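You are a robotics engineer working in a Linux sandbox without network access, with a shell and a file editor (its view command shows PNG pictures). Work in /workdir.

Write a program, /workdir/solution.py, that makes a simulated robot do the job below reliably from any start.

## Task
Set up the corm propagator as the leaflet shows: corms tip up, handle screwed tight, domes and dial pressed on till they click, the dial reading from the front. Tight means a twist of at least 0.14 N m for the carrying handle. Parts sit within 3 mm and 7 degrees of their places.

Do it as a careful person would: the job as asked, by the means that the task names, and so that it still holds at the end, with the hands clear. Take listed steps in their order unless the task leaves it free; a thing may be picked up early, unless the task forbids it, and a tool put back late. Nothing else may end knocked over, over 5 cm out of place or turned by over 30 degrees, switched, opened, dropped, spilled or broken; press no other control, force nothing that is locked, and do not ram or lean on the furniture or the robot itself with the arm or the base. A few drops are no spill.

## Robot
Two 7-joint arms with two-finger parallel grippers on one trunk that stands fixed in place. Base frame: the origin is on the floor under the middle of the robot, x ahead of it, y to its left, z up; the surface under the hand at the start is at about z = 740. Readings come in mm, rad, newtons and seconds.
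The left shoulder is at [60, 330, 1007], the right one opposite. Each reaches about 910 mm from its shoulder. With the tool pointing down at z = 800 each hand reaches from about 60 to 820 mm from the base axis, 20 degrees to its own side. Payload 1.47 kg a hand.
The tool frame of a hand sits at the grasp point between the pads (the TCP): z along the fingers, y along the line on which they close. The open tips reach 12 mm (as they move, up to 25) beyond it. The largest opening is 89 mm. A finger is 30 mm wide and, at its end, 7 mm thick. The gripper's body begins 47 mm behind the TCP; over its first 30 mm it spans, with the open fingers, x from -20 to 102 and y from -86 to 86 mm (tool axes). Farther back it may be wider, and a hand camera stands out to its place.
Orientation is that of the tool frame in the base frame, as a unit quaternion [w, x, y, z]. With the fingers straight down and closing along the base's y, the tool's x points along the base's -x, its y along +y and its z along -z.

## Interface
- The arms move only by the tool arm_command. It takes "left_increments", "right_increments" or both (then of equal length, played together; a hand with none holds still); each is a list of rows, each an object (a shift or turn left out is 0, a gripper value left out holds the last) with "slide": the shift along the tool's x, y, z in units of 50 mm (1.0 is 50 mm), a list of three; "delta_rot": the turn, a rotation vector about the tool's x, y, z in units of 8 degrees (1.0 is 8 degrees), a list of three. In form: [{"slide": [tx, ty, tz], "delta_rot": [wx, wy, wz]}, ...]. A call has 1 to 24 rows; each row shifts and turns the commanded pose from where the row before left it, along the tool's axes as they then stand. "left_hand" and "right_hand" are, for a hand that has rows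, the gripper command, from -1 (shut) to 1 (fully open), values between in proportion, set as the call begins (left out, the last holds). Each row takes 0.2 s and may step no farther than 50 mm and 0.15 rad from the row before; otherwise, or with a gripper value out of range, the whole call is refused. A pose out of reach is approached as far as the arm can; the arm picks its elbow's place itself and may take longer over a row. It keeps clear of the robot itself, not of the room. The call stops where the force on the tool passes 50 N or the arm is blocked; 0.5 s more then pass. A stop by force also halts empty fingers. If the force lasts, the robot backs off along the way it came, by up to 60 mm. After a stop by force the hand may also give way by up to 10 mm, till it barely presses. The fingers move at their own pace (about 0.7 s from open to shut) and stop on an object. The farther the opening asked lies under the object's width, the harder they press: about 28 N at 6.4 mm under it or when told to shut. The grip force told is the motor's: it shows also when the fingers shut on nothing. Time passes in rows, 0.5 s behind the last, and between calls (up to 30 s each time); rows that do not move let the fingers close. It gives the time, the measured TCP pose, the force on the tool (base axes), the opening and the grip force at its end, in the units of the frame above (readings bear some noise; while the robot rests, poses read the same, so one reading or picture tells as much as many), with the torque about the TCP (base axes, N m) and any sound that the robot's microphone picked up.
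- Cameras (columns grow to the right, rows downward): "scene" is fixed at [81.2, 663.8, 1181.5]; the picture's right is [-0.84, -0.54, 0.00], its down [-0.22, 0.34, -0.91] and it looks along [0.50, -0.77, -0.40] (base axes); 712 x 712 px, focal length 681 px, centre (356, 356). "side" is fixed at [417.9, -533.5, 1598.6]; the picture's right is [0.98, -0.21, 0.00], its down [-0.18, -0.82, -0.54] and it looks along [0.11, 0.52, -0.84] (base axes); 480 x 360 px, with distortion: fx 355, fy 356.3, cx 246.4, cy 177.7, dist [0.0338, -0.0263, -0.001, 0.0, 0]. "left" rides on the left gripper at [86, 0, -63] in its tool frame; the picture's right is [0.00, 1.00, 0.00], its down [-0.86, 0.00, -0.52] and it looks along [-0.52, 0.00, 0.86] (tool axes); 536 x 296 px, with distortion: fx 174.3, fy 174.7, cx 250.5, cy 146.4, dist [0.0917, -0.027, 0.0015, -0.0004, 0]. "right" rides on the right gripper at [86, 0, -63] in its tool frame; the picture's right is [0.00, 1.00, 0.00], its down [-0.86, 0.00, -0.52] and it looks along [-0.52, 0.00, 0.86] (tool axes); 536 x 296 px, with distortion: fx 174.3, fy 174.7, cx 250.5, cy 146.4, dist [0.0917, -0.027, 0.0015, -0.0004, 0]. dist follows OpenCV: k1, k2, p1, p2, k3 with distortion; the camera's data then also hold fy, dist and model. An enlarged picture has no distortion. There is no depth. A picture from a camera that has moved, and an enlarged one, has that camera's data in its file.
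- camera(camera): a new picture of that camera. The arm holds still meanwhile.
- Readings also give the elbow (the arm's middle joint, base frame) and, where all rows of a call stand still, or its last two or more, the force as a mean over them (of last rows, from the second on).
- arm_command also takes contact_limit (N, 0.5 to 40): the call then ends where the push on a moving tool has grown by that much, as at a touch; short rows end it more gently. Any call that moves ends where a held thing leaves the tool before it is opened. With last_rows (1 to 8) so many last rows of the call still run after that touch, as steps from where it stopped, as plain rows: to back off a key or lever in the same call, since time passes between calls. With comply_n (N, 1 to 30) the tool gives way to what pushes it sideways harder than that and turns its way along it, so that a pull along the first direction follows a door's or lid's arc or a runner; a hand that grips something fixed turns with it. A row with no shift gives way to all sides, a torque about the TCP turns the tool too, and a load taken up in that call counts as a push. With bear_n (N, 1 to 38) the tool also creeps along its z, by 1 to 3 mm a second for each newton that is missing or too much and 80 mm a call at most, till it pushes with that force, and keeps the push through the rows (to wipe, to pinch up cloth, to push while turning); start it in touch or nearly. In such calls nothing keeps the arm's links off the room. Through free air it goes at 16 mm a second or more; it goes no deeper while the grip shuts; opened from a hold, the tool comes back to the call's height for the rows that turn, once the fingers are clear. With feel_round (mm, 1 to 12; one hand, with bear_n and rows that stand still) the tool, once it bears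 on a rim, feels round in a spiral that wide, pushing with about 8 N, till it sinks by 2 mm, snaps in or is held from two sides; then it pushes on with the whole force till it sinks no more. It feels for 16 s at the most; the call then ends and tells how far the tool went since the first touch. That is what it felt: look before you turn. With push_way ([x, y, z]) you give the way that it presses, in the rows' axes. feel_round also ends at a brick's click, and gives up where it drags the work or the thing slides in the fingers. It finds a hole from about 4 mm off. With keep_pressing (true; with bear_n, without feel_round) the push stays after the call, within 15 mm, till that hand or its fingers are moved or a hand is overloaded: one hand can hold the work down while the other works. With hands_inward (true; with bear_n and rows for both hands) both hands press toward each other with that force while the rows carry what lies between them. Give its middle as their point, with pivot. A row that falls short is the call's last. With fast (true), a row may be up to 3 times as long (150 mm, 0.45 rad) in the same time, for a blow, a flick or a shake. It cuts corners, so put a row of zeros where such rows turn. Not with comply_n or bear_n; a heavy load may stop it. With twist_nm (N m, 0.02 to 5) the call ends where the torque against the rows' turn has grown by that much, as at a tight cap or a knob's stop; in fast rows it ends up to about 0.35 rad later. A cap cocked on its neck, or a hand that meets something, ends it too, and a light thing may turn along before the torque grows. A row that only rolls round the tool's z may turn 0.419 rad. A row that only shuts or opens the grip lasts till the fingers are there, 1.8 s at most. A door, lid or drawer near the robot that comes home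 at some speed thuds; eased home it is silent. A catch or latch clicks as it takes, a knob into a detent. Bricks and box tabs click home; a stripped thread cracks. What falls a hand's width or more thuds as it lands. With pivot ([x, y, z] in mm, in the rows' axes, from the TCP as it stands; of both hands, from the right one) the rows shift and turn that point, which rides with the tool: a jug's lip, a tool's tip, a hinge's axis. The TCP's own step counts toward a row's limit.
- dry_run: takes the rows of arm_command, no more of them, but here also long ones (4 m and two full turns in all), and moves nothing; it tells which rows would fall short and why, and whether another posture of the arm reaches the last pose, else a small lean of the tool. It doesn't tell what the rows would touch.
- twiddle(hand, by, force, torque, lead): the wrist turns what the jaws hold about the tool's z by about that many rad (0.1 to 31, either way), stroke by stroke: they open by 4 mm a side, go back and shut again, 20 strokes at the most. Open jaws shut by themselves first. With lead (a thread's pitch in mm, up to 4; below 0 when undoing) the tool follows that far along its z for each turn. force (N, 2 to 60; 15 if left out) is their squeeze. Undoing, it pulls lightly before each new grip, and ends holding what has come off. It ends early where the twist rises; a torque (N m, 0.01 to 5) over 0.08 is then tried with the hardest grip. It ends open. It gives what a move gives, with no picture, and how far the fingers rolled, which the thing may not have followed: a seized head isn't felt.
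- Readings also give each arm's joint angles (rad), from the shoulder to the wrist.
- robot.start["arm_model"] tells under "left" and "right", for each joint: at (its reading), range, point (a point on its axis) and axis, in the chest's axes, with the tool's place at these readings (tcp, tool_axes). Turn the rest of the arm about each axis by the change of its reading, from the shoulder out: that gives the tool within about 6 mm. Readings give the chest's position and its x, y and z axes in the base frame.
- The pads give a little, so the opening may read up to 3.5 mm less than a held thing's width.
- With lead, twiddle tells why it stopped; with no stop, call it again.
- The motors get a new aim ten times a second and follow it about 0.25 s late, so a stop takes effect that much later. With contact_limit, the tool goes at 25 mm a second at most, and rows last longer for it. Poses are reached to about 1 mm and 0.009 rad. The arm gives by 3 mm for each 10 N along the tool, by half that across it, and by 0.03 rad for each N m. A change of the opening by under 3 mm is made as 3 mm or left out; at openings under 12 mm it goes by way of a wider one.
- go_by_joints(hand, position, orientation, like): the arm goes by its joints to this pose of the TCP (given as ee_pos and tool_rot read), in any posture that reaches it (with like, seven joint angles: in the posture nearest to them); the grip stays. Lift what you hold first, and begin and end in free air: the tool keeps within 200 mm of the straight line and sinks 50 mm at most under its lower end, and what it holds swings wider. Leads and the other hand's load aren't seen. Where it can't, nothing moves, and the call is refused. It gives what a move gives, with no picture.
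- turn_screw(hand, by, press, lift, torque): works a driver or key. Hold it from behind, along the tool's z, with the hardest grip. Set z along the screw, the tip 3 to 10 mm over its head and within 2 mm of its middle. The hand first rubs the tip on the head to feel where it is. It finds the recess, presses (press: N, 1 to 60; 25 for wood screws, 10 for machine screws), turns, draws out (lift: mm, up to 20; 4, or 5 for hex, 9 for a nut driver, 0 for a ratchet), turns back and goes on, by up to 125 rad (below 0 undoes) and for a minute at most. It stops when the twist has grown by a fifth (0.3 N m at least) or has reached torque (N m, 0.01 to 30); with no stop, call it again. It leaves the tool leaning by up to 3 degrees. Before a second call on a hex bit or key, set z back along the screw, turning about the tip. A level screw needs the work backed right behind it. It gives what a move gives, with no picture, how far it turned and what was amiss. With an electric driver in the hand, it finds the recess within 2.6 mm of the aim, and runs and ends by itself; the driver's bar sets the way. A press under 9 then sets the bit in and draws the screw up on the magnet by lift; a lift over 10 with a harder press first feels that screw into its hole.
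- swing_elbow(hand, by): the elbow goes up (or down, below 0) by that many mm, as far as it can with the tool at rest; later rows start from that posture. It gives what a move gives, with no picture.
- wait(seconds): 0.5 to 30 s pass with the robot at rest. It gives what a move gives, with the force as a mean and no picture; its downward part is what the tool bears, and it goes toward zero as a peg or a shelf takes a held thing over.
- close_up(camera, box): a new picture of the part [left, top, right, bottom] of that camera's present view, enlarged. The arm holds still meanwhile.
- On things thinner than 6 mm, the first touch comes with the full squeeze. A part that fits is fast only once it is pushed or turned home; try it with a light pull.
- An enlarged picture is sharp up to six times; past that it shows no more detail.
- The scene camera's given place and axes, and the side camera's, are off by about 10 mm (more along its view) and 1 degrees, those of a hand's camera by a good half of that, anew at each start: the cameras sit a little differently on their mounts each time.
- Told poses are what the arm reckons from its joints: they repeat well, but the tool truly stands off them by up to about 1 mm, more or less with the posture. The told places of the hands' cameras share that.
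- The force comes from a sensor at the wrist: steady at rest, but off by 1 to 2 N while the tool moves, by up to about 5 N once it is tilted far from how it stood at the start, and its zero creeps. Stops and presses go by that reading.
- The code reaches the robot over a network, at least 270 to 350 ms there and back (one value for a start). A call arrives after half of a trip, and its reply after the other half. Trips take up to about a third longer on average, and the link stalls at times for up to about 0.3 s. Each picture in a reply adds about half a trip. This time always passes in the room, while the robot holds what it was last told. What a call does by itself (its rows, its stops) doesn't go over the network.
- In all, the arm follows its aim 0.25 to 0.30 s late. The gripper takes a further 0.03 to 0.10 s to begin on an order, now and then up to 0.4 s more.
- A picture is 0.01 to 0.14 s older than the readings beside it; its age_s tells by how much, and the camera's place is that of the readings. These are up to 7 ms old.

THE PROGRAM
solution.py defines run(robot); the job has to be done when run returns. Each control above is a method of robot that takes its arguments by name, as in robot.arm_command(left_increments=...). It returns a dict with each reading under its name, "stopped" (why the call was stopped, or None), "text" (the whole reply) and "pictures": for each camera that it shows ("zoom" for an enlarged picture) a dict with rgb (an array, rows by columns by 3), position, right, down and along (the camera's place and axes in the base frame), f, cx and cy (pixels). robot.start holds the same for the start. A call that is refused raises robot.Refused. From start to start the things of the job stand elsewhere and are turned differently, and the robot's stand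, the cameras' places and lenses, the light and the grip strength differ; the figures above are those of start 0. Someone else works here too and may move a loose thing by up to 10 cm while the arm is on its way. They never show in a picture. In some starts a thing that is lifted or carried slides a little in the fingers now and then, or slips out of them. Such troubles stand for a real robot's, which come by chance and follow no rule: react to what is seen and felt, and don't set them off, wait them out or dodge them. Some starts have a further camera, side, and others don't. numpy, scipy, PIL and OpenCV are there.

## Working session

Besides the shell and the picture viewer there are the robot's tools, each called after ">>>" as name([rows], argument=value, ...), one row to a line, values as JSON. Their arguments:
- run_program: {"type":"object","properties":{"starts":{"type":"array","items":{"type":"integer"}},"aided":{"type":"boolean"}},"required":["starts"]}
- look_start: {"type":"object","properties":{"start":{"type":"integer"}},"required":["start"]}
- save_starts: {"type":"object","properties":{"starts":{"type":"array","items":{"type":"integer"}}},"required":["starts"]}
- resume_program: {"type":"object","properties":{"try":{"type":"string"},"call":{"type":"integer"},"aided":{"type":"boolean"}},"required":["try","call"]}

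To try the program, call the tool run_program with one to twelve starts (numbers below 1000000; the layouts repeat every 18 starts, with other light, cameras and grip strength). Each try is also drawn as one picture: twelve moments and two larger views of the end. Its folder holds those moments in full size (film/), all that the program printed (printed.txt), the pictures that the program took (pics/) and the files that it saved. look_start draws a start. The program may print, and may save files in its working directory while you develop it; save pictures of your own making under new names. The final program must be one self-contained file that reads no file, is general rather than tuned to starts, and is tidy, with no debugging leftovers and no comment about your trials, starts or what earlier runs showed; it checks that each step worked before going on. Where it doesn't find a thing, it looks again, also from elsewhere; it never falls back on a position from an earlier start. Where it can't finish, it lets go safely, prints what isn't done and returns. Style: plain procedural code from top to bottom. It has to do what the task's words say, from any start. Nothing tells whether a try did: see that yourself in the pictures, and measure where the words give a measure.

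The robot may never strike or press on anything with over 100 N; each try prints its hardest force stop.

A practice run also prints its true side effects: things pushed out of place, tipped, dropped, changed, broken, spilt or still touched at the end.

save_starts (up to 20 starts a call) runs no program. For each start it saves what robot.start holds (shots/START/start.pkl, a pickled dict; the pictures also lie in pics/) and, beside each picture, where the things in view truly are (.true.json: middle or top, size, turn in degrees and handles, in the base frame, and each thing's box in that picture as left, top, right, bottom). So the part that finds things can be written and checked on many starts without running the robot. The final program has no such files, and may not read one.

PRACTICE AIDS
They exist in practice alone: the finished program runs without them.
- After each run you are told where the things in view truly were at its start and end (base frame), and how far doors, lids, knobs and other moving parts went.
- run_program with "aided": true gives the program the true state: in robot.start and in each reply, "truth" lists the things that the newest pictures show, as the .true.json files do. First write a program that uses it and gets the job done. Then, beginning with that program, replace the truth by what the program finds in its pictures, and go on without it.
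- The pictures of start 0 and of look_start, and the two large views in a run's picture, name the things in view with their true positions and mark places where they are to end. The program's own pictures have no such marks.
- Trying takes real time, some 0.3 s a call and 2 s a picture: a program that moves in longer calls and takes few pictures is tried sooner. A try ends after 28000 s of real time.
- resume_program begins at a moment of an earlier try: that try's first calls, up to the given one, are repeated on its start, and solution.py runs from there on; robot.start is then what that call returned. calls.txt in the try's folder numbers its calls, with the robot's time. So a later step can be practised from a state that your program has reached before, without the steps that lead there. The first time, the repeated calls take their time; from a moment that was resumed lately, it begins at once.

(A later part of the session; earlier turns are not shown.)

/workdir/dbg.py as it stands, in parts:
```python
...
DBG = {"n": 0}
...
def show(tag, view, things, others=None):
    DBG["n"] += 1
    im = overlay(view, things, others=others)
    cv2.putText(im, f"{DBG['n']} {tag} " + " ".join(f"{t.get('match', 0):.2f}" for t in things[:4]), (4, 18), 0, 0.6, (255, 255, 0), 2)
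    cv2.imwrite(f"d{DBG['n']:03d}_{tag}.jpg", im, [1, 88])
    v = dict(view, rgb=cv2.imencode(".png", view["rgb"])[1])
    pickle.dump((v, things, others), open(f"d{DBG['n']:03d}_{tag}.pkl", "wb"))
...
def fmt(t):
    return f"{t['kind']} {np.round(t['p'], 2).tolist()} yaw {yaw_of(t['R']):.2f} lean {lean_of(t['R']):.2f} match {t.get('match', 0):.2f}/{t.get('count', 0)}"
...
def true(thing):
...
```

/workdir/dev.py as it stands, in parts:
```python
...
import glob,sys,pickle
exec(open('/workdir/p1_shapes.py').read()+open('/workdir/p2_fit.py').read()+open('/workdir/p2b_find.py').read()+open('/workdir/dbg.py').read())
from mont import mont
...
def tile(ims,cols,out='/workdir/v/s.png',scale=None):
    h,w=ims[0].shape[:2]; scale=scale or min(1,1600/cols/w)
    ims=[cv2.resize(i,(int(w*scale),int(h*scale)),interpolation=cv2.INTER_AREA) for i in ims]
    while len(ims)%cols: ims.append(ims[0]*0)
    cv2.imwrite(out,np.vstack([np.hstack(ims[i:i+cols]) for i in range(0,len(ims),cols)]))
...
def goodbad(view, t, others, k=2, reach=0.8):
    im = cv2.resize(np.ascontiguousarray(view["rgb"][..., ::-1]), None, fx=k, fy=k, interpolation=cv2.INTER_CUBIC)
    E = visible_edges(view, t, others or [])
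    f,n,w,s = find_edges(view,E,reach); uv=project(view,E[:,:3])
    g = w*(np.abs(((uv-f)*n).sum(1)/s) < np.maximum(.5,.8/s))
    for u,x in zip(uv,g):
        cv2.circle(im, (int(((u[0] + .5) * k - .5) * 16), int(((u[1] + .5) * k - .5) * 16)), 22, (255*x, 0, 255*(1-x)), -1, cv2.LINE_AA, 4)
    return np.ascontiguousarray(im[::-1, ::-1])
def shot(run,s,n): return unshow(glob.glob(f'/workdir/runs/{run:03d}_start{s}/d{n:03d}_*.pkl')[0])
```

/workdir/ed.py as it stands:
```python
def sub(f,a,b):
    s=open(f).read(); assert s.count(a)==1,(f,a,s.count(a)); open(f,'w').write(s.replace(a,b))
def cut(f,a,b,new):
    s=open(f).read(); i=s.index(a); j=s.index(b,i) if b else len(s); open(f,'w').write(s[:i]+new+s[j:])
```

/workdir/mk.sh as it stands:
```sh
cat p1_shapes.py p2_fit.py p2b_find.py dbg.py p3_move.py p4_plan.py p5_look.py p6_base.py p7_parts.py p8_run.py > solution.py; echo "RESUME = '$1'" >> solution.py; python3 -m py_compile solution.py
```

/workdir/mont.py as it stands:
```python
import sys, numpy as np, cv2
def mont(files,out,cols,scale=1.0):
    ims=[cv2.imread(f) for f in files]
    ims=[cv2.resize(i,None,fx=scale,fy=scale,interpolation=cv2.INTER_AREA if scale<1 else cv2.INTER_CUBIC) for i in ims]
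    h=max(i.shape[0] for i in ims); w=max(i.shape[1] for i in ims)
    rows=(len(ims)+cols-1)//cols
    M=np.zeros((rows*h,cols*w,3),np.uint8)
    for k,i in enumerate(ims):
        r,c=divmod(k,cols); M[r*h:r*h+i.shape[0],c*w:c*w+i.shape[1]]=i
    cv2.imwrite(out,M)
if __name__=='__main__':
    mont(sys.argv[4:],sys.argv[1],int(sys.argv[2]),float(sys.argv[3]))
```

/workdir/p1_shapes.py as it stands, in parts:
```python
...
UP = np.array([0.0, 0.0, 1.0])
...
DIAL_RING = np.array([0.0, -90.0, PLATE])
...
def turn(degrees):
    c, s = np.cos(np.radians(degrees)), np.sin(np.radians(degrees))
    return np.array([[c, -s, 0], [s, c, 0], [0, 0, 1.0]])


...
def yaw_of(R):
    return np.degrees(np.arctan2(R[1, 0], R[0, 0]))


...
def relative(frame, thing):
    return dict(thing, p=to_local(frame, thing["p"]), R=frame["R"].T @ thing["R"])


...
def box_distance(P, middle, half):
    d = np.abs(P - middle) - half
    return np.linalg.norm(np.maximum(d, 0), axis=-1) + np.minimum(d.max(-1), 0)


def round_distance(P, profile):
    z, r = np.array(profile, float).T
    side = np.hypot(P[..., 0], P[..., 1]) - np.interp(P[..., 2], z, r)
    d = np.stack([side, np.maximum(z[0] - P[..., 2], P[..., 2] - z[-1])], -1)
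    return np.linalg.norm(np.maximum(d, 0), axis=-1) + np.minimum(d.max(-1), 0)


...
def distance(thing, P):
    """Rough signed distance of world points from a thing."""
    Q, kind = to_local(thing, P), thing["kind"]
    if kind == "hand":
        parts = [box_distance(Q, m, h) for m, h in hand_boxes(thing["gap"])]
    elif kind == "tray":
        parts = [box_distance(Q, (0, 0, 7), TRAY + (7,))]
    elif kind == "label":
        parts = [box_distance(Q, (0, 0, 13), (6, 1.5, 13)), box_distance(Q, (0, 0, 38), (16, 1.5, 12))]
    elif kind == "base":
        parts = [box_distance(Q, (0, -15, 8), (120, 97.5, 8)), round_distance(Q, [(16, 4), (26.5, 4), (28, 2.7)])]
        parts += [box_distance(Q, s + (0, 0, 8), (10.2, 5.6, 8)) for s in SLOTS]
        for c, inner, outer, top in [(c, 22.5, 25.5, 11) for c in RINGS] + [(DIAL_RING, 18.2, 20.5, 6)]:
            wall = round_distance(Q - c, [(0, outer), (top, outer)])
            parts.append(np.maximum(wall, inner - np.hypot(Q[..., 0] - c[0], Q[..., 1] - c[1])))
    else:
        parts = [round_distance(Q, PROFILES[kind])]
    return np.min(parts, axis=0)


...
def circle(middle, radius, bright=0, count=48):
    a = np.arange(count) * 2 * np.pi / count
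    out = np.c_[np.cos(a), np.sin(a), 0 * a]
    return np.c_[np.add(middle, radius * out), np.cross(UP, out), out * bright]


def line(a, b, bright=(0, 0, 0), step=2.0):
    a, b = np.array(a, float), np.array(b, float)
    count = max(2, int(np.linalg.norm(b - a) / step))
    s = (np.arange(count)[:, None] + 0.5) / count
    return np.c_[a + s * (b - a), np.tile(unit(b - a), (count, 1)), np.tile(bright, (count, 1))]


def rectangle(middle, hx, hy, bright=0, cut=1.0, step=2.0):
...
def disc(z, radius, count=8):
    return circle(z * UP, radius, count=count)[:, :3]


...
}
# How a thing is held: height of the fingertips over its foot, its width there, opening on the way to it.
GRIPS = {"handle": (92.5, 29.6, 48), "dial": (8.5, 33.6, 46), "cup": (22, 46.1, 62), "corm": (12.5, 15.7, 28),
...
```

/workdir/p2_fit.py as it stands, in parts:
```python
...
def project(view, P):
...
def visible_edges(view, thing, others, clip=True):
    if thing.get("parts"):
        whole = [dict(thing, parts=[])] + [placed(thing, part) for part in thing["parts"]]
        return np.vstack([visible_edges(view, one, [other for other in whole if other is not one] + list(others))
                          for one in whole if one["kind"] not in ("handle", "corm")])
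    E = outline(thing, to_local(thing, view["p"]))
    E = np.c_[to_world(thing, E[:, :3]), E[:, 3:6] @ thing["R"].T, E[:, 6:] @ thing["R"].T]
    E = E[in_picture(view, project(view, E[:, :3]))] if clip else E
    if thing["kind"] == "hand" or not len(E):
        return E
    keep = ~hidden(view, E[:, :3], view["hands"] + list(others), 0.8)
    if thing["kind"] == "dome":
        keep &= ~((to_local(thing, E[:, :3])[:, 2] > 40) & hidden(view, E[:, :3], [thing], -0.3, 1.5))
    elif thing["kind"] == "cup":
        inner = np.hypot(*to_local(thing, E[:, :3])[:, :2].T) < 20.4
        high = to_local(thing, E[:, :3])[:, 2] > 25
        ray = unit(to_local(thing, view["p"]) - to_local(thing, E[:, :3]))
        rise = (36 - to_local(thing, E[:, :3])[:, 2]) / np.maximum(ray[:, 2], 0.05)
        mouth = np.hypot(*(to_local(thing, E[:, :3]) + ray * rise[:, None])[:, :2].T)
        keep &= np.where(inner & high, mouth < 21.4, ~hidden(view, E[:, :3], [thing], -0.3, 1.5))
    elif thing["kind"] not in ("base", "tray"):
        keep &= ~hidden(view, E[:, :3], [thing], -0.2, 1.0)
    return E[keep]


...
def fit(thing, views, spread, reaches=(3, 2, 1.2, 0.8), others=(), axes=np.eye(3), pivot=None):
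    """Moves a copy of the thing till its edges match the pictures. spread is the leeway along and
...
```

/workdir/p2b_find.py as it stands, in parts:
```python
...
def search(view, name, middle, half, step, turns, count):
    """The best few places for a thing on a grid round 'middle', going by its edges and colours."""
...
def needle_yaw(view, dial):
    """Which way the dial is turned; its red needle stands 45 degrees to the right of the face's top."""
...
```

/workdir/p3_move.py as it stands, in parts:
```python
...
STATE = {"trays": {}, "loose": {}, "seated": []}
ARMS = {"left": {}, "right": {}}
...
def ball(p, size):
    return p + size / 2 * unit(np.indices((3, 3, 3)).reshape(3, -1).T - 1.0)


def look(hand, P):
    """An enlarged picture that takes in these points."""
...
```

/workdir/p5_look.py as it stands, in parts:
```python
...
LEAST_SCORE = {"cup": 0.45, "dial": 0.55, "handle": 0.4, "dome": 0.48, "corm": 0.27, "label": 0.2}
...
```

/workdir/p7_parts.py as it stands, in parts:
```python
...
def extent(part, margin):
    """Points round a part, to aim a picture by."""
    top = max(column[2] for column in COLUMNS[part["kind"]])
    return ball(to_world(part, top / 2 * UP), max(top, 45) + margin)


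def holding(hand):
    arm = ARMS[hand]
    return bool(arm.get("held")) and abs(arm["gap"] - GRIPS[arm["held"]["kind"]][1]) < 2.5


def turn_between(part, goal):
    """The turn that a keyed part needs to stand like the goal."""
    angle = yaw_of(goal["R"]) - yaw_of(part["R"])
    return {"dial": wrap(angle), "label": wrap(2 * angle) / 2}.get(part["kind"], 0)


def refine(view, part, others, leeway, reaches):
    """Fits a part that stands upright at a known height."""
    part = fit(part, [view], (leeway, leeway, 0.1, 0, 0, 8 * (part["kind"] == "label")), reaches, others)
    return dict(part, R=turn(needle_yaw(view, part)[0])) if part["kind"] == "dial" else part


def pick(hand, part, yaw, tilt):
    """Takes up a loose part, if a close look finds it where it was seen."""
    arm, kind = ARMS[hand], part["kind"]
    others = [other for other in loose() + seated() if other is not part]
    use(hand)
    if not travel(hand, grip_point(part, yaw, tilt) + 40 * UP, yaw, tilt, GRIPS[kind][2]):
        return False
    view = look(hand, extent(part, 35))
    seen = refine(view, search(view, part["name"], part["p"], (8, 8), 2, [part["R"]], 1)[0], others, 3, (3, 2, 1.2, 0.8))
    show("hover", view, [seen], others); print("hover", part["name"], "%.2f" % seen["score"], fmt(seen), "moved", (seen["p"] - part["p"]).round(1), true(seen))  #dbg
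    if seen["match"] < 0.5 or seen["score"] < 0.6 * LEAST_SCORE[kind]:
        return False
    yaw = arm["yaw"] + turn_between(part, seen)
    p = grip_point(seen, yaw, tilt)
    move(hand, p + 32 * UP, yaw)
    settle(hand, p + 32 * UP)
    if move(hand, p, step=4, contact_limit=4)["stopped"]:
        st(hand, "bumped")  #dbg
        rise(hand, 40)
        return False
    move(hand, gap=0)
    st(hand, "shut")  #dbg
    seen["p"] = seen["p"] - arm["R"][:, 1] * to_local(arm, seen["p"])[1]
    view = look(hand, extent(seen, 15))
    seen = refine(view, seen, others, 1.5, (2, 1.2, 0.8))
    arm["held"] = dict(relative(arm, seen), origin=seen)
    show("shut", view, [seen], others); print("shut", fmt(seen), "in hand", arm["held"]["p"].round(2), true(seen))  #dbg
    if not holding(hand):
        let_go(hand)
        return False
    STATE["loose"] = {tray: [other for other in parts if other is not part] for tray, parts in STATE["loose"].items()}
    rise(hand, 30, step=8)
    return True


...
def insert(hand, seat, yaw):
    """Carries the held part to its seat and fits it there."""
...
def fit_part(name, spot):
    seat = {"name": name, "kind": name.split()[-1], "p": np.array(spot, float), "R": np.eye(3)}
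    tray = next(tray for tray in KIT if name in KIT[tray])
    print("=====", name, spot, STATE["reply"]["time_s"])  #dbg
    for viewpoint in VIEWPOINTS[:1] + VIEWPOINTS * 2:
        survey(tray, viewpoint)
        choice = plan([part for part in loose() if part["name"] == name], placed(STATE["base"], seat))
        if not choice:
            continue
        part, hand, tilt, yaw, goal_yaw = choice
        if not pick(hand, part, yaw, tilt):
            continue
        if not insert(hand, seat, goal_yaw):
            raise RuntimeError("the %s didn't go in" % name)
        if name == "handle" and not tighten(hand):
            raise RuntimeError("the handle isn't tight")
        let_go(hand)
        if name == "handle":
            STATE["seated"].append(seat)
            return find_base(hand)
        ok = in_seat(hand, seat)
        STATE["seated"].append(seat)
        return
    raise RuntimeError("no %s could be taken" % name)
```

```bash
cd /workdir; cat > pr.sh <<'E'
grep -v -E "   travel|CHECKPOINT" runs/$1/printed.txt | sed -e 's/j3,7.*stopped in row \([0-9]*\) ([a-z]* hand): \(.\{20\}\)[^[]*/ STOP\1 \2 /' -e 's/ T \[[^]]*\]//' -e 's/j3,7 [-0-9.]* [-0-9.]*//' -e 's/e \[0.0, 0.0, 0.0\]//' -e 's/np.float64//g' | cut -c1-180
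E
sh pr.sh 024_start10 | grep -v -E "^   shut|^plan|^see" | cut -c1-150
```

```text
===== pale corm [45. 42. 41.] 581.8
   unwound 597.0 [339.8, 430.0, 1009.9]  yaw 50.1 F [-0.4, 0.1, -0.2] gap 61.6 0.0   []
hover pale corm 0.64 corm [528.58, 299.64, 744.0] yaw 90.00 lean 0.00 match 0.90/63 moved [ 1.1 -0.4 -0. ] TRUE-EST [-0.6, 0.4, 0.0] yaw -94.0 tilt 0
shut corm [529.18, 299.78, 744.0] yaw 90.00 lean 0.00 match 0.55/39 in hand [ 0.13  0.29 37.3 ] TRUE-EST [-1.2, 0.2, 0.0] yaw -93.0 tilt 0
carried corm [573.49, -45.86, 803.3] yaw -130.66 lean 0.34 match 0.61/39 slid [0.8 0.1 0. ] TRUE-EST [0.7, -2.0, -0.3] yaw 47.0 tilt 2
near cup [575.12, -44.22, 755.31] yaw -90.62 lean 0.00 match 1.00/139 off [ 0.1 -0.2  0. ] TRUE-EST [-0.1, -0.8, 0.7] yaw 15.0 tilt 0
   lower [ 0.2 -0.2  0.9] 654.3 [575.5, -44.2, 819.2]  yaw 109.0 F [-0.5, 0.2, 0.3] gap 15.2 28.6  STOP12 the force on the too []
DONE pale corm corm [575.94, -44.64, 780.18] yaw -90.62 lean 0.05 match 1.00/35 off [ 0.9 -0.6 -0.1] twist 0.0 TRUE-EST [0.1, -1.3, 0.8] yaw 47.0 tilt
===== dark corm [-45.  42.  41.] 659.5
hover dark corm 0.84 corm [524.6, 247.99, 744.0] yaw 90.00 lean 0.00 match 0.82/62 moved [-0.2 -0.2 -0. ] TRUE-EST [0.4, 0.0, 0.0] yaw -94.0 tilt 0
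shut corm [525.08, 247.78, 744.0] yaw 90.00 lean 0.00 match 0.64/41 in hand [-0.8   0.17 37.4 ] TRUE-EST [-0.1, -0.8, -0.0] yaw -94.0 tilt 0
carried corm [575.83, 44.66, 803.3] yaw -40.72 lean 0.17 match 0.83/41 slid [-1.2 -0.1  0. ] TRUE-EST [-0.3, 0.3, 0.7] yaw 136.0 tilt 0
near cup [575.68, 45.57, 755.75] yaw -90.54 lean 0.00 match 0.99/133 off [ 0.2  0.1 -0. ] TRUE-EST [0.3, 0.4, 0.3] yaw 115.0 tilt 0
   lower [ 0.8  0.1 -0.4] 704.1 [576.6, 46.6, 818.0]  yaw 249.3 F [-0.5, -0.1, 0.3] gap 15.6 27.9  STOP13 the force on the too []
DONE dark corm corm [576.17, 45.8, 780.71] yaw -90.54 lean 0.20 match 1.00/35 off [ 0.6  0.4 -0. ] twist 0.0 TRUE-EST [-0.2, 0.3, 0.3] yaw 136.0 tilt 
===== pale corm [ 45. -42.  41.] 709.3
hover pale corm 0.62 corm [532.08, 351.91, 744.0] yaw 90.00 lean 0.00 match 0.92/61 moved [-0.3 -0.4 -0. ] TRUE-EST [-0.1, 0.1, 0.0] yaw -94.0 tilt 0
shut corm [532.49, 351.85, 744.0] yaw 90.00 lean 0.00 match 0.76/42 in hand [ 0.1   0.09 37.9 ] TRUE-EST [-0.5, -0.9, 0.0] yaw -94.0 tilt 0
carried corm [490.85, -42.66, 804.1] yaw 79.57 lean 0.32 match 0.87/42 slid [-1.1 -0.  -0. ] TRUE-EST [-0.9, -0.9, 0.9] yaw -105.0 tilt 0
near cup [491.1, -42.96, 755.31] yaw -90.86 lean 0.00 match 1.00/139 off [0.5 0.4 0.1] TRUE-EST [-0.1, -0.0, 0.7] yaw -74.0 tilt 0
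   lower [ 0.6 -0.7 -0.6] 759.6 [492.0, -43.7, 818.3]  yaw 19.7 F [-0.8, -0.2, 0.5] gap 15.6 27.6  STOP13 the force on the too []
DONE pale corm corm [491.51, -43.86, 780.44] yaw -90.86 lean 0.81 match 1.00/36 off [ 0.9 -0.5  0.2] twist 0.0 TRUE-EST [-0.8, -0.1, 0.6] yaw -105.0 t
===== dark corm [-45. -42.  41.] 764.8
hover dark corm 0.64 corm [535.29, 403.96, 744.0] yaw 90.00 lean 0.00 match 0.88/62 moved [ 0.1  0.6 -0. ] TRUE-EST [-0.3, -1.0, 0.0] yaw -94.0 tilt 0
shut corm [535.12, 403.8, 744.0] yaw 90.00 lean 0.00 match 0.80/42 in hand [-0.05  0.04 37.8 ] TRUE-EST [-0.1, -0.8, 0.0] yaw -94.0 tilt 0
carried corm [492.45, 45.19, 804.29] yaw -60.94 lean 0.34 match 0.83/43 slid [-1.4 -0.   0. ] TRUE-EST [0.3, -0.4, -0.3] yaw 115.0 tilt 0
near cup [491.84, 45.74, 755.65] yaw -90.66 lean 0.00 match 0.99/137 off [ 0.3 -0.4 -0. ] TRUE-EST [0.2, 0.3, 0.3] yaw 175.0 tilt 0
   lower [ 0.5 -0.4  0.2] 810.4 [492.2, 45.3, 819.0]  yaw 299.0 F [-1.0, -0.2, 0.3] gap 16.0 28.2  STOP11 the force on the too []
DONE dark corm corm [492.32, 45.36, 780.89] yaw -90.66 lean 0.80 match 1.00/36 off [ 0.8 -0.8  0.2] twist 0.0 TRUE-EST [-0.5, -0.2, 0.1] yaw 115.0 til
===== dome [45. 42. 46.] 815.6
    dome [ 698. -288.  744.] 0.62 0.82 False 1
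hover dome 0.70 dome [697.77, -288.61, 743.98] yaw 90.00 lean 0.00 match 0.88/220 moved [ 0.  -0.7 -0. ] TRUE-EST [-70.8, -16.4, 0.0] yaw -90.0 tilt 0
shut dome [697.92, -288.37, 743.99] yaw 90.00 lean 0.00 match 0.80/152 in hand [ 0.3  -0.27 66.81] TRUE-EST [-70.9, -16.6, 0.0] yaw -90.0 tilt 0
carried dome [574.27, -45.34, 832.8] yaw 49.18 lean 0.48 match 0.82/159 slid [ 0. -0. -0.] TRUE-EST [52.5, -169.7, -88.8] yaw -90.0 tilt 0
near cup [574.48, -44.7, 755.92] yaw -90.61 lean 0.00 match 1.00/104 off [ 0.2 -0.2  0. ] TRUE-EST [0.5, -0.3, 0.1] yaw 16.0 tilt 0
   lower [0.3 0.1 1.3] 882.6 [575.1, -44.7, 854.1]  yaw -10.6 F [-0.8, 0.1, 0.9] gap 14.0 28.0  STOP10 the force on the too []
   lower [ 3.2  1.2 -0.3] 886.3 [577.2, -43.7, 852.5] e [2.1, 1.0, 13.7] yaw -10.6 F [-5.4, -2.4, 20.0] gap 14.0 28.1   ['heard: snap']
DONE dome dome [574.52, -44.0, 785.92] yaw -90.61 lean 0.19 match 0.86/218 off [0.2 0.5 0. ] twist 0.0 TRUE-EST [52.4, -170.9, -41.9] yaw -90.0 tilt 0
===== dome [-45.  42.  46.] 891.5
    dome [ 626. -304.  744.] 0.58 0.91 False 1
hover dome 0.63 dome [626.84, -304.25, 743.99] yaw 90.00 lean 0.00 match 0.88/220 moved [ 0.7 -0.2 -0. ] TRUE-EST [0.2, -0.8, 0.0] yaw -90.0 tilt 0
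shut dome [627.32, -304.76, 744.0] yaw 90.00 lean 0.00 match 0.80/153 in hand [-0.77 -0.24 67.1 ] TRUE-EST [-0.3, -0.2, -0.0] yaw -90.0 tilt 0
carried dome [574.0, 44.78, 832.42] yaw 69.02 lean 0.13 match 0.81/160 slid [-0. -0. -0.] TRUE-EST [0.0, 0.3, 0.6] yaw -111.0 tilt 0
near cup [575.63, 45.63, 755.11] yaw -90.26 lean 0.00 match 0.99/99 off [0.3 0.2 0. ] TRUE-EST [0.4, 0.4, 0.9] yaw 115.0 tilt 0
   lower [0.4 0.2 1.2] 950.8 [575.3, 45.5, 854.3]  yaw 9.3 F [-0.9, 0.2, 0.6] gap 14.0 28.0  STOP10 the force on the too []
   lower [ 3.1  1.7 -0.2] 954.5 [577.1, 47.4, 852.9] e [1.8, 1.9, 13.8] yaw 9.3 F [-4.8, -3.0, 19.7] gap 14.0 28.1   ['heard: snap']
DONE dome dome [575.93, 46.35, 786.23] yaw -90.26 lean 0.09 match 0.87/220 off [0.6 0.9 1.2] twist 0.0 TRUE-EST [0.0, -0.3, -0.2] yaw -111.0 tilt 0
===== dome [ 45. -42.  46.] 959.6
hover dome 0.73 dome [626.99, -214.48, 743.99] yaw 90.00 lean 0.00 match 0.89/220 moved [ 0.2 -0.2 -0. ] TRUE-EST [0.0, -0.5, 0.0] yaw -90.0 tilt 0
shut dome [627.49, -214.81, 744.0] yaw 90.00 lean 0.00 match 0.80/155 in hand [-2.50e-01  4.00e-02  6.67e+01] TRUE-EST [-0.5, -0.2, -0.0] yaw -90.0 ti
carried dome [489.89, -45.16, 829.42] yaw 109.92 lean 0.15 match 0.76/160 slid [-0.  0. -0.] TRUE-EST [0.0, -0.9, 0.6] yaw -70.0 tilt 1
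near cup [490.58, -43.47, 755.45] yaw -90.28 lean 0.00 match 1.00/96 off [0.4 0.  0. ] TRUE-EST [0.4, -0.5, 0.6] yaw -74.0 tilt 0
   lower [0.2 0.3 1.2] 1008.4 [490.6, -43.2, 853.9]  yaw -299.8 F [-1.2, 0.2, 0.9] gap 14.0 27.4  STOP11 the force on the too []
   lower [ 3.3  3.1 -0.5] 1012.0 [493.3, -40.8, 852.2] e [2.7, 2.4, 13.5] yaw -299.8 F [-5.3, -2.9, 23.0] gap 14.0 27.6   ['heard: snap']
DONE dome dome [489.67, -44.49, 786.22] yaw -90.27 lean 1.56 match 0.74/221 off [-0.5 -1.   0.8] twist 0.0 TRUE-EST [0.9, -0.0, -0.2] yaw -70.0 tilt 0
===== dome [-45. -42.  46.] 1017.2
hover dome 0.70 dome [709.86, -214.64, 744.0] yaw 90.00 lean 0.00 match 0.89/220 moved [ 1.2 -0.5 -0. ] TRUE-EST [0.1, -0.4, 0.0] yaw -90.0 tilt 0
shut dome [710.08, -214.38, 744.02] yaw 90.00 lean 0.00 match 0.81/153 in hand [-1.22  0.24 66.98] TRUE-EST [-0.1, -0.6, -0.0] yaw -90.0 tilt 0
carried dome [491.07, 46.14, 830.84] yaw 139.80 lean 0.10 match 0.75/158 slid [ 0.1 -0.  -0. ] TRUE-EST [-0.1, -0.2, 0.2] yaw -38.0 tilt 0
near cup [491.81, 45.44, 756.76] yaw -90.20 lean 0.00 match 1.00/103 off [ 0.2 -0.8 -0. ] TRUE-EST [0.2, 0.6, -0.8] yaw 175.0 tilt 0
   lower [-0.4  0.1  1. ] 1082.2 [491.5, 44.3, 854.0]  yaw -270.3 F [-1.1, 0.5, 0.8] gap 14.0 28.2  STOP11 the force on the too []
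   lower [ 1.5  3.6 -0.4] 1085.9 [493.4, 47.2, 852.6] e [1.9, 2.9, 13.6] yaw -270.3 F [-5.0, -2.3, 20.4] gap 14.0 27.9   ['heard: snap']
DONE dome dome [491.9, 46.16, 786.51] yaw -90.20 lean 0.28 match 0.79/218 off [ 0.3 -0.1 -0.3] twist 0.0 TRUE-EST [0.1, -0.3, -0.5] yaw -38.0 tilt 0
===== white label [100.  42.  16.] 1091.0
hover white label 0.75 label [552.97, -185.0, 744.0] yaw 89.86 lean 0.00 match 0.92/127 moved [ 1.3 -0.6 -0. ] TRUE-EST [0.0, 0.0, 0.0] yaw -90.0 tilt
shut label [552.7, -184.64, 744.0] yaw 89.58 lean 0.00 match 0.54/51 in hand [-0.74 -0.28 58.6 ] TRUE-EST [0.3, -0.4, 0.0] yaw -90.0 tilt 0
carried label [574.06, -98.54, 787.2] yaw 90.93 lean 0.00 match 0.98/47 slid [-0.   0.3 -0. ] TRUE-EST [-0.4, -0.5, -0.2] yaw -90.0 tilt 0
near base [532.55, 0.77, 739.61] yaw -90.61 lean 0.00 match 0.70/119 off [-0.2 -0.1 -0.2] TRUE-EST [-14.6, 0.2, 16.4] yaw -91.0 tilt 0
   lower [ 0.4  0.2 -0. ] 1146.8 [573.7, -100.1, 814.6]  yaw -270.5 F [-0.8, 0.7, 0.8] gap 2.9 25.4  STOP19 the force on the too []
DONE white label label [574.7, -98.9, 756.23] yaw -94.46 lean 1.41 match 0.62/94 off [1.1 0.6 0.4] twist 0.0 TRUE-EST [-1.3, -0.6, -0.2] yaw -91.0 til
===== black label [-100.   42.   16.] 1152.1
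hover black label 0.52 label [508.99, -184.97, 743.99] yaw 89.01 lean 0.00 match 0.88/121 moved [ 1.8 -0.2 -0. ] TRUE-EST [1.0, -0.0, 0.0] yaw -90.0 t
shut label [508.71, -184.48, 743.99] yaw 89.42 lean 0.00 match 0.61/47 in hand [-1.27e+00 -1.00e-02  5.82e+01] TRUE-EST [0.3, -0.5, 0.0] yaw -91.0 til
carried label [574.9, 99.34, 786.0] yaw 89.50 lean 0.32 match 0.92/42 slid [ 0.1 -0.   0. ] TRUE-EST [0.1, -0.3, 1.0] yaw -91.0 tilt 1
near base [533.62, 0.75, 739.7] yaw -90.18 lean 0.00 match 0.73/39 off [-0.1 -0.7 -0.1] TRUE-EST [-15.6, 0.2, 16.3] yaw -91.0 tilt 0
   lower [-0.   0.3 -0.4] 1210.0 [575.8, 99.6, 813.8]  yaw -270.5 F [-0.7, 0.9, 0.1] gap 2.9 25.0  STOP17 the force on the too []
DONE black label label [575.99, 100.49, 755.15] yaw -90.63 lean 0.62 match 0.98/64 off [-0.  -0.8 -0.6] twist 0.0 TRUE-EST [0.1, 0.3, 0.9] yaw -91.0 t
===== white label [100. -42.  16.] 1215.3
   unwound 1237.4 [339.5, -430.0, 1010.1]  yaw -50.1 F [-0.7, 0.3, -0.3] gap 88.8 0.0   []
hover white label 0.69 label [551.44, -247.69, 744.01] yaw 90.30 lean 0.00 match 0.92/117 moved [0.8 1.8 0. ] TRUE-EST [0.6, -2.3, -0.0] yaw -90.0 til
shut label [551.18, -248.72, 744.01] yaw 91.60 lean 0.00 match 0.78/70 in hand [ 1.42  0.26 58.49] TRUE-EST [0.8, -1.3, -0.0] yaw -90.0 tilt 0
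carried label [491.95, -98.08, 786.8] yaw 90.33 lean 0.23 match 0.97/69 slid [ 0.2 -0.4  0. ] TRUE-EST [0.4, -1.1, 0.2] yaw -90.0 tilt 0
near base [531.54, 0.75, 739.14] yaw -90.14 lean 0.00 match 0.70/154 off [-0.6 -0.4 -0.1] TRUE-EST [-13.5, 0.3, 16.9] yaw -91.0 tilt 0
   lower [0.4 1.1 4.7] 1277.2 [490.2, -97.1, 819.2]  yaw -271.5 F [-1.4, 2.3, -0.7] gap 2.9 24.8  STOP15 the force on the too []
   lower [ 0.4  0.7 -0.1] 1279.9 [489.9, -97.3, 814.4] e [-0.3, -0.2, 3.9] yaw -271.5 F [-4.0, 1.7, 6.7] gap 2.9 24.8   []
DONE white label label [489.49, -98.59, 755.18] yaw -91.44 lean 0.53 match 0.97/96 off [-0.4  0.1 -0.1] twist 0.0 TRUE-EST [0.3, -0.3, 0.8] yaw -91.0 
===== black label [-100.  -42.   16.] 1285.0
hover black label 0.53 label [507.43, -246.33, 743.99] yaw 92.30 lean 0.00 match 0.83/128 moved [ 0.7  2.7 -0. ] TRUE-EST [0.6, -3.7, 0.0] yaw -90.0 t
shut label [506.57, -245.58, 743.99] yaw 93.46 lean 0.00 match 0.70/45 in hand [-1.44  0.39 58.5 ] TRUE-EST [0.4, -4.4, 0.0] yaw -88.0 tilt 1
carried label [491.2, 98.62, 784.69] yaw 90.03 lean 0.12 match 0.97/65 slid [ 2.7 -0.3  0. ] TRUE-EST [1.1, -4.3, 0.3] yaw -91.0 tilt 1
near base [533.03, 0.59, 739.31] yaw -90.09 lean 0.00 match 0.85/31 off [-0.8 -1.  -0.1] TRUE-EST [-15.0, 0.4, 16.7] yaw -91.0 tilt 0
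   lower [-0.1  0.5 15.4] 1342.3 [491.5, 100.0, 829.9]  yaw -271.2 F [-1.0, 0.5, 0.2] gap 2.9 24.4  STOP6 the force on the too []
   felt -0.4 1347.1 [492.5, 103.0, 814.1]  yaw -271.0 F [-1.5, -0.2, 1.4] gap 2.9 25.0  STOP3 it sank and bears ag ['the right tool went since the fir
DONE black label label [492.45, 101.19, 755.01] yaw -87.73 lean 2.00 match 0.91/74 off [ 0.5 -0.5 -0.4] twist 0.0 TRUE-EST [-0.9, -0.9, 1.0] yaw -91.0
```

View /workdir/runs/024_start10/film.png

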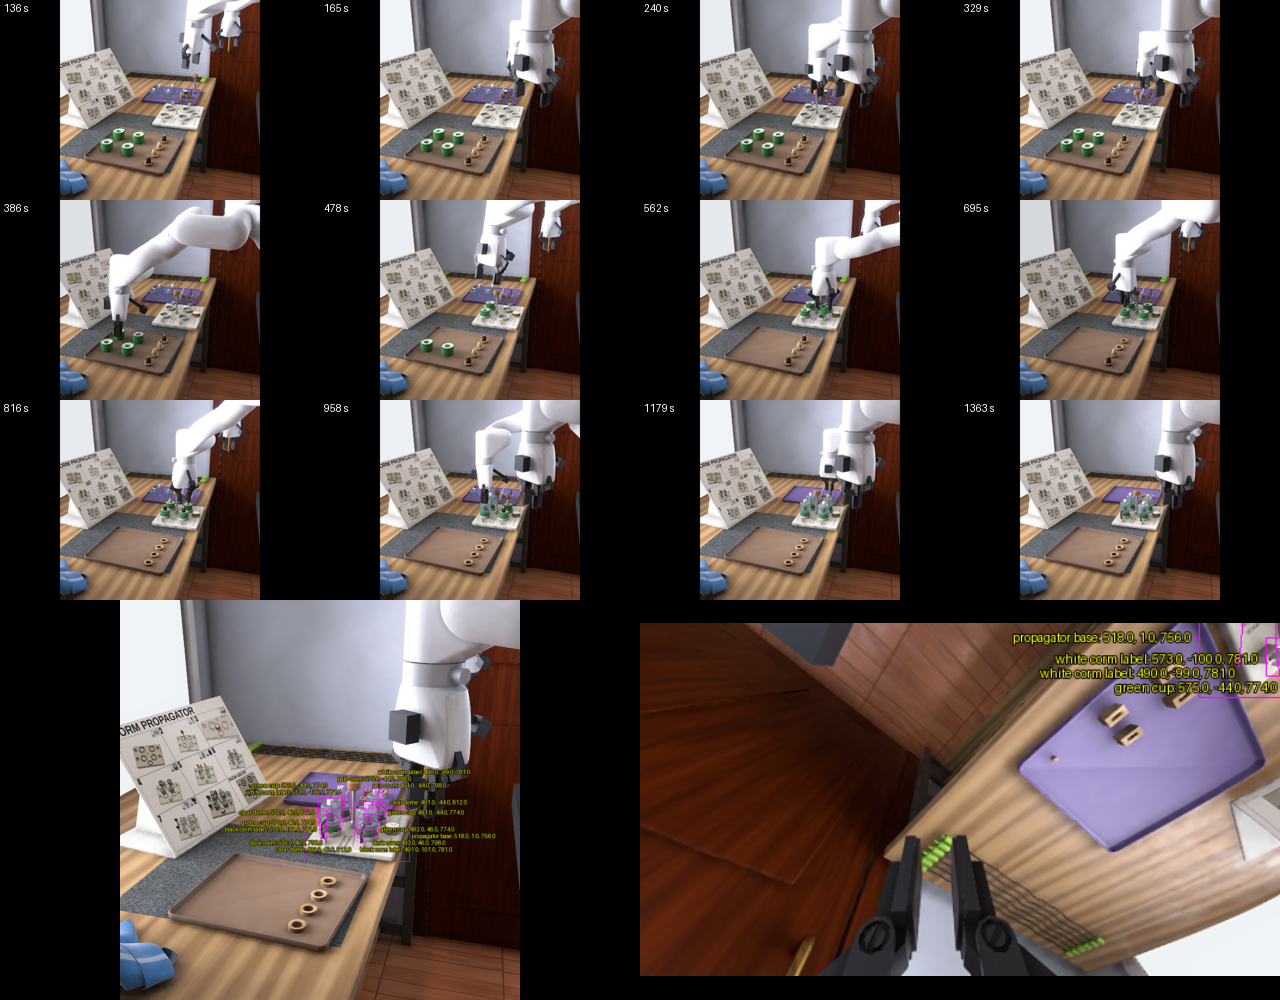

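```bash
cd /workdir && ls runs/024_start10/*.jpg | xargs -n1 basename | tr '\n' ' ' | sed 's/.jpg//g'; cat > t1.py <<'E'
from dev import *
ims=[]
for n in (68,69,71,72,50,51,53,54,2,3,5,9):
    v,t,o=shot(24,10,n); ims.append(goodbad(v,t[0],o)[:,200:-200])
tile(ims,4)
E
python3 t1.py
```

```text
d001_survey d002_hover d003_shut d004_base d005_seat d006_done d007_survey d008_hover d009_shut d010_base d011_seat d012_done d013_survey d014_hover d015_shut d016_base d017_seat d018_done d019_survey d020_hover d021_shut d022_base d023_seat d024_done d025_survey d026_hover d027_shut d028_base d029_seat d030_done d031_survey d032_hover d033_shut d034_base d035_seat d036_done d037_survey d038_hover d039_shut d040_base d041_seat d042_done d043_survey d044_hover d045_shut d046_base d047_seat d048_done d049_survey d050_hover d051_shut d052_base d053_seat d054_done d055_survey d056_hover d057_shut d058_base d059_seat d060_done d061_survey d062_hover d063_shut d064_base d065_seat d066_done d067_survey d068_hover d069_shut d070_base d071_seat d072_done 
```

View /workdir/v/s.png

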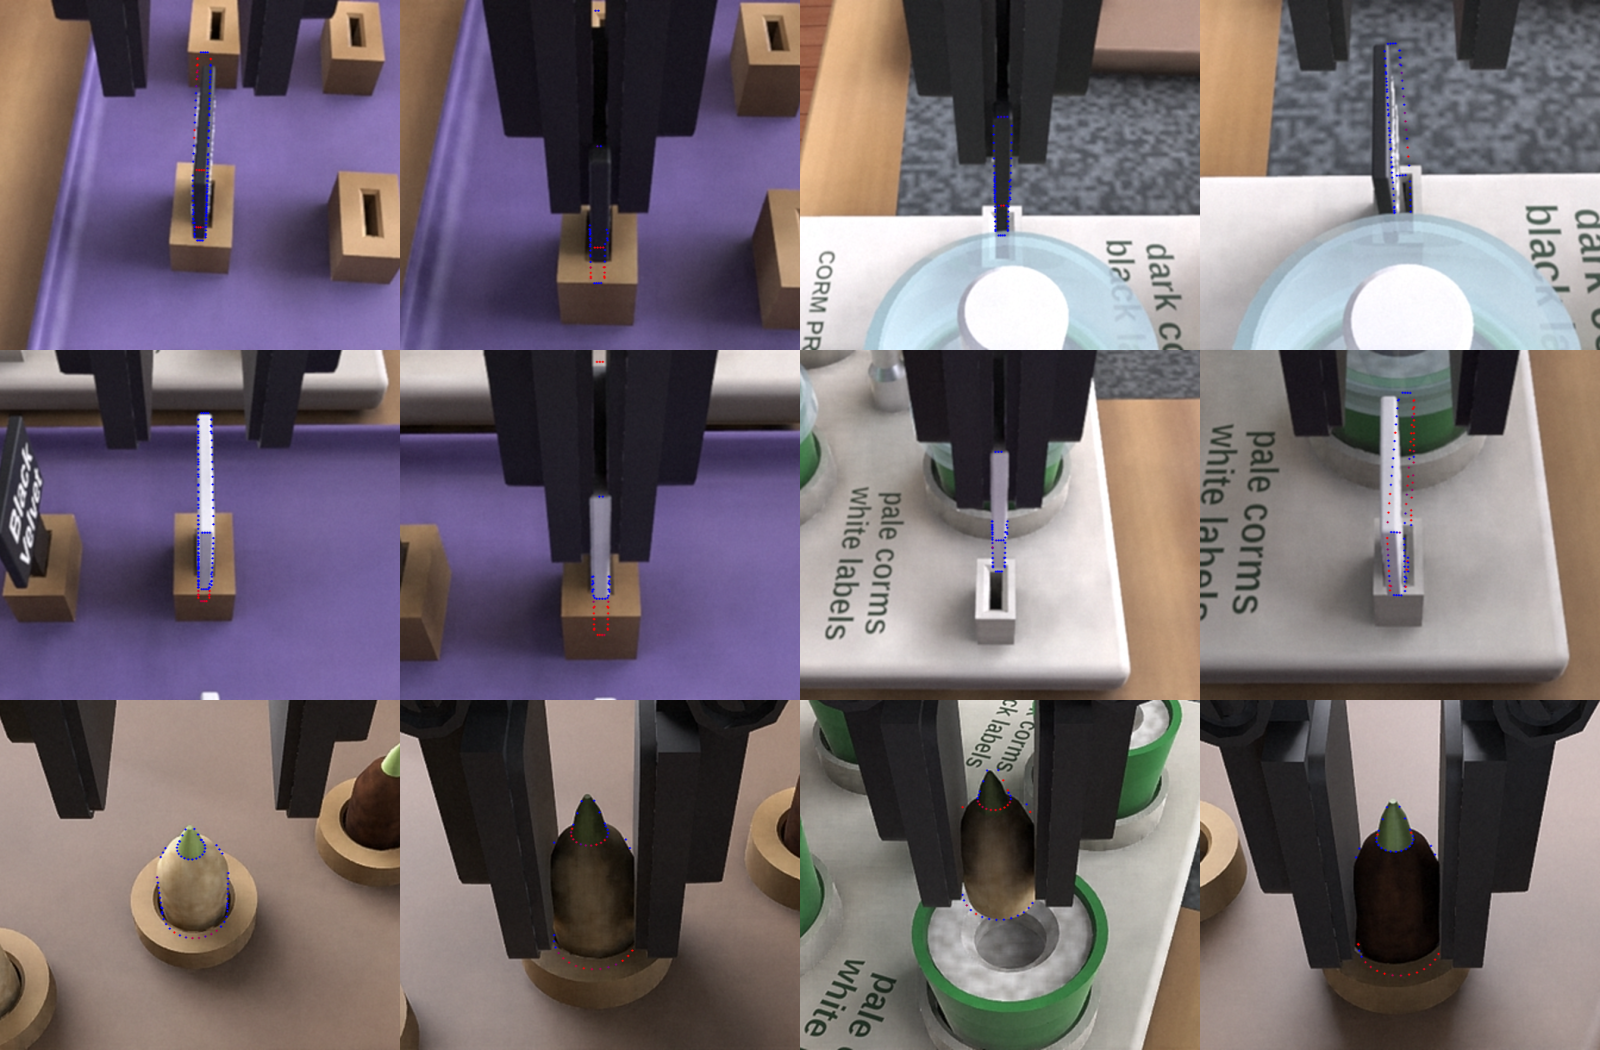

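```bash
cd /workdir && cat > t1.py <<'E'
from dev import *
def pl(v,z,c,h=22,k=8):
    xs=c[0]+np.arange(h,-h,-1/k); ys=c[1]+np.arange(h,-h,-1/k)
    P=np.stack(np.broadcast_arrays(xs[:,None],ys[None],z),-1); uv=project(v,P).astype(np.float32)
    im=cv2.remap(np.ascontiguousarray(v['rgb'][...,::-1]),uv[...,0],uv[...,1],cv2.INTER_CUBIC)
    for d in range(-20,21,5):
        r=int((h-d)*k); cv2.line(im,(r,0),(r,12),(0,255,255)); cv2.line(im,(0,r),(12,r),(0,255,255))
    for d in (-7,7): cv2.line(im,(0,int((h-d)*k)),(2*h*k,int((h-d)*k)),(0,255,0))
    for d in (-12,12): cv2.line(im,(int((h-d)*k),0),(int((h-d)*k),2*h*k),(0,255,0))
    return im
ims=[]
for z in (758,760):
    ims+=[pl(shot(24,10,68)[0],z,(553,-250)),pl(shot(24,10,68)[0],z,(508,-250)),pl(shot(24,10,50)[0],z,(553,-185)),pl(shot(24,10,56)[0],z,(510,-185))]
for z in (750,752):
    ims+=[pl(shot(24,10,2)[0],z,(528.3,299.8)),pl(shot(24,10,8)[0],z,(525,248))]
tile(ims,4)
E
python3 t1.py
```

```text
(no output)
```

View /workdir/v/s.png

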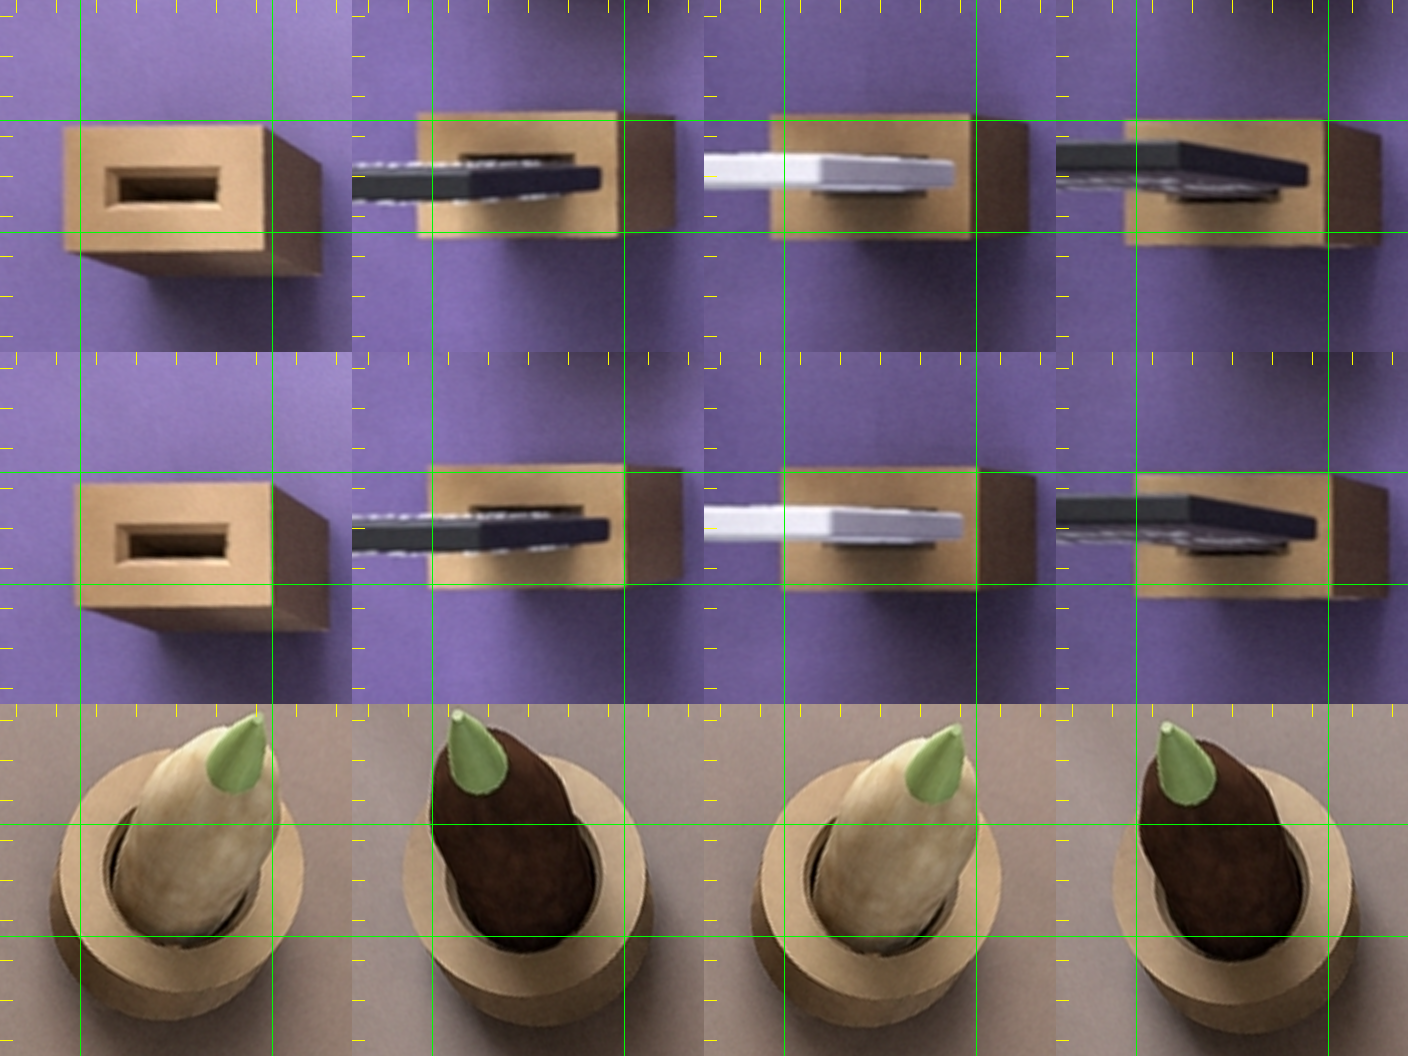

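```bash
cd /workdir && python3 - <<'E'
from ed import *
sub('p1_shapes.py','''    elif kind == "base":
        parts = [box_distance(Q, (0, -15, 8)''','''    elif kind == "block":
        parts = [box_distance(Q, (0, 0, 8), (12.25, 7.65, 8))]
    elif kind == "collar":
        parts = [np.maximum(round_distance(Q, [(0, 15), (8, 15)]), 9 - np.hypot(Q[..., 0], Q[..., 1]))]
    elif kind == "base":
        parts = [box_distance(Q, (0, -15, 8)''')
sub('p1_shapes.py','''    elif kind == "base":
        edges = [circle(DIAL_RING''','''    elif kind == "block":
        edges = [rectangle(16 * UP, 12.25, 7.65, step=0.7)]
    elif kind == "collar":
        edges = [circle(8 * UP, 15)]
    elif kind == "base":
        edges = [circle(DIAL_RING''')
sub('p1_shapes.py','''# How a thing is held''','''# What corms and labels stand in on their trays.
STANDS = {kind: [{"kind": stand, "p": np.zeros(3), "R": np.eye(3)}] for kind, stand in (("corm", "collar"), ("label", "block"))}
# How a thing is held''')
sub('p2_fit.py','''                          for one in whole if one["kind"] not in ("handle", "corm")])''','''                          for one in whole])''')
cut('p7_parts.py','def refine','def pick','''def see_part(hand, part, others):
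    """A loose part as a close look shows it, or None if it isn't there."""
    view, spread = look(hand, extent(part, 35)), (3, 3, 0.1, 0, 0, 8 * (part["kind"] == "label"))
    for stand in (STANDS.get(part["kind"], []), []):
        seen = dict(fit(dict(part, parts=stand), [view], spread, (5, 3, 2, 1.2, 0.8), others), parts=[])
        score = search(view, part["name"], seen["p"], (0, 0), 2, [seen["R"]], 1)[0]["score"]
        show("hover", view, [dict(seen, parts=stand)], others); print("hover", part["name"], "%.2f" % score, fmt(seen), "moved", (seen["p"] - part["p"]).round(1), true(seen))  #dbg
        if seen["match"] > 0.62 and score > 0.6 * LEAST_SCORE[part["kind"]]:
            return dict(seen, R=turn(needle_yaw(view, seen)[0])) if part["kind"] == "dial" else seen
    return None


''')
cut('p7_parts.py','    view = look(hand, extent(part, 35))\n    seen = refine','    yaw = arm["yaw"] + turn_between(part, seen)','''    seen = see_part(hand, part, others)
    if not seen:
        return False
''')
cut('p7_parts.py','    seen["p"] = seen["p"] - arm','    if not holding(hand):\n        let_go','''    arm["held"] = dict(relative(arm, seen), origin=seen)
    arm["held"]["p"][1] = 0
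    if kind == "label":
        arm["held"]["R"] = arm["R"].T @ turn(np.degrees(np.arctan2(-arm["R"][0, 1], arm["R"][1, 1])))
''')
sub('p7_parts.py','''        if not insert(hand, seat, goal_yaw):
            raise RuntimeError("the %s didn't go in" % name)
''','''        if not insert(hand, seat, goal_yaw):
            if not holding(hand):
                print("LOST", name, ARMS[hand]["p"], STATE["reply"]["text"][-300:])
                ARMS[hand].pop("held")
                show("lost", look(hand, ball(np.r_[ARMS[hand]["p"][:2], 760], 300)), [])
                print([t for t in (DBG["truth"]["things"] if isinstance(DBG["truth"], dict) else DBG["truth"] or []) if t.get("tilt", 0) > 3])
                continue
            raise RuntimeError("the %s didn't go in" % name)
''')
sub('p7_parts.py','''    raise RuntimeError("no %s could be taken" % name)''','''    print("SKIPPED", name)''')
E
sh mk.sh; cat > t1.py <<'E'
from dev import *
for n,tr in ((68,(508,-250)),(50,(553,-185)),(56,(510,-185)),(62,(552,-250)),(2,(528,300)),(8,(525,248)),(14,(532,352)),(20,(535,403))):
    v,t,o=shot(24,10,n); p=dict(t[0],parts=STANDS[t[0]["kind"]])
    for d in ((0,0,0),(2,2,0),(-2,-3,0)):
        r=fit(dict(p,p=p["p"]+d),[v],(3,3,.1,0,0,8*(p["kind"]=="label")),(5,3,2,1.2,.8),o); print((r["p"][:2]-tr).round(1),"%.1f %.2f"%(yaw_of(r["R"]),r["match"]),end=' | ')
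    print()
E
python3 t1.py
```

```text
[0.2 0.2] 90.7 1.00 | [0.2 5.4] 90.9 0.76 | [-3.  0.] 91.0 0.57 | 
[-0.  0.] 90.0 1.00 | [-0.  0.] 90.0 1.00 | [-0. -0.] 90.0 1.00 | 
[-0.9 -0.2] 89.5 0.98 | [-0.9 -0.2] 89.5 0.99 | [-0.9 -0.2] 89.5 0.98 | 
[-0.5  0.2] 90.2 1.00 | [-0.5  0.2] 90.1 1.00 | [-0.5  0.2] 90.2 1.00 | 
[ 0.4 -0.3] 90.0 0.99 | [ 0.4 -0.3] 90.0 0.99 | [ 0.4 -0.3] 90.0 0.99 | 
[-0.5  0. ] 90.0 0.93 | [-0.5  0. ] 90.0 0.94 | [-0.5  0. ] 90.0 0.93 | 
[ 0.  -0.1] 90.0 1.00 | [ 0.1 -0.1] 90.0 1.00 | [ 0.  -0.1] 90.0 1.00 | 
[0.4 0.9] 90.0 0.98 | [0.4 0.9] 90.0 0.98 | [0.4 0.9] 90.0 0.98 | 
```

```bash
cd /workdir && python3 - <<'E'
from ed import *
sub('p7_parts.py','''        seen = dict(fit(dict(part, parts=stand), [view], spread, (5, 3, 2, 1.2, 0.8), others), parts=[])
''','''        fits = [fit(dict(part, p=p, parts=stand), [view], spread, (4, 2.5, 1.5, 0.8), others)
                for p in part["p"] + np.r_[disc(0, 4, 4), [(0, 0, 0)]]]
        seen = dict(max(fits, key=lambda one: one["match"]), parts=[])
''')
E
sh mk.sh
```

```text
(no output)
```

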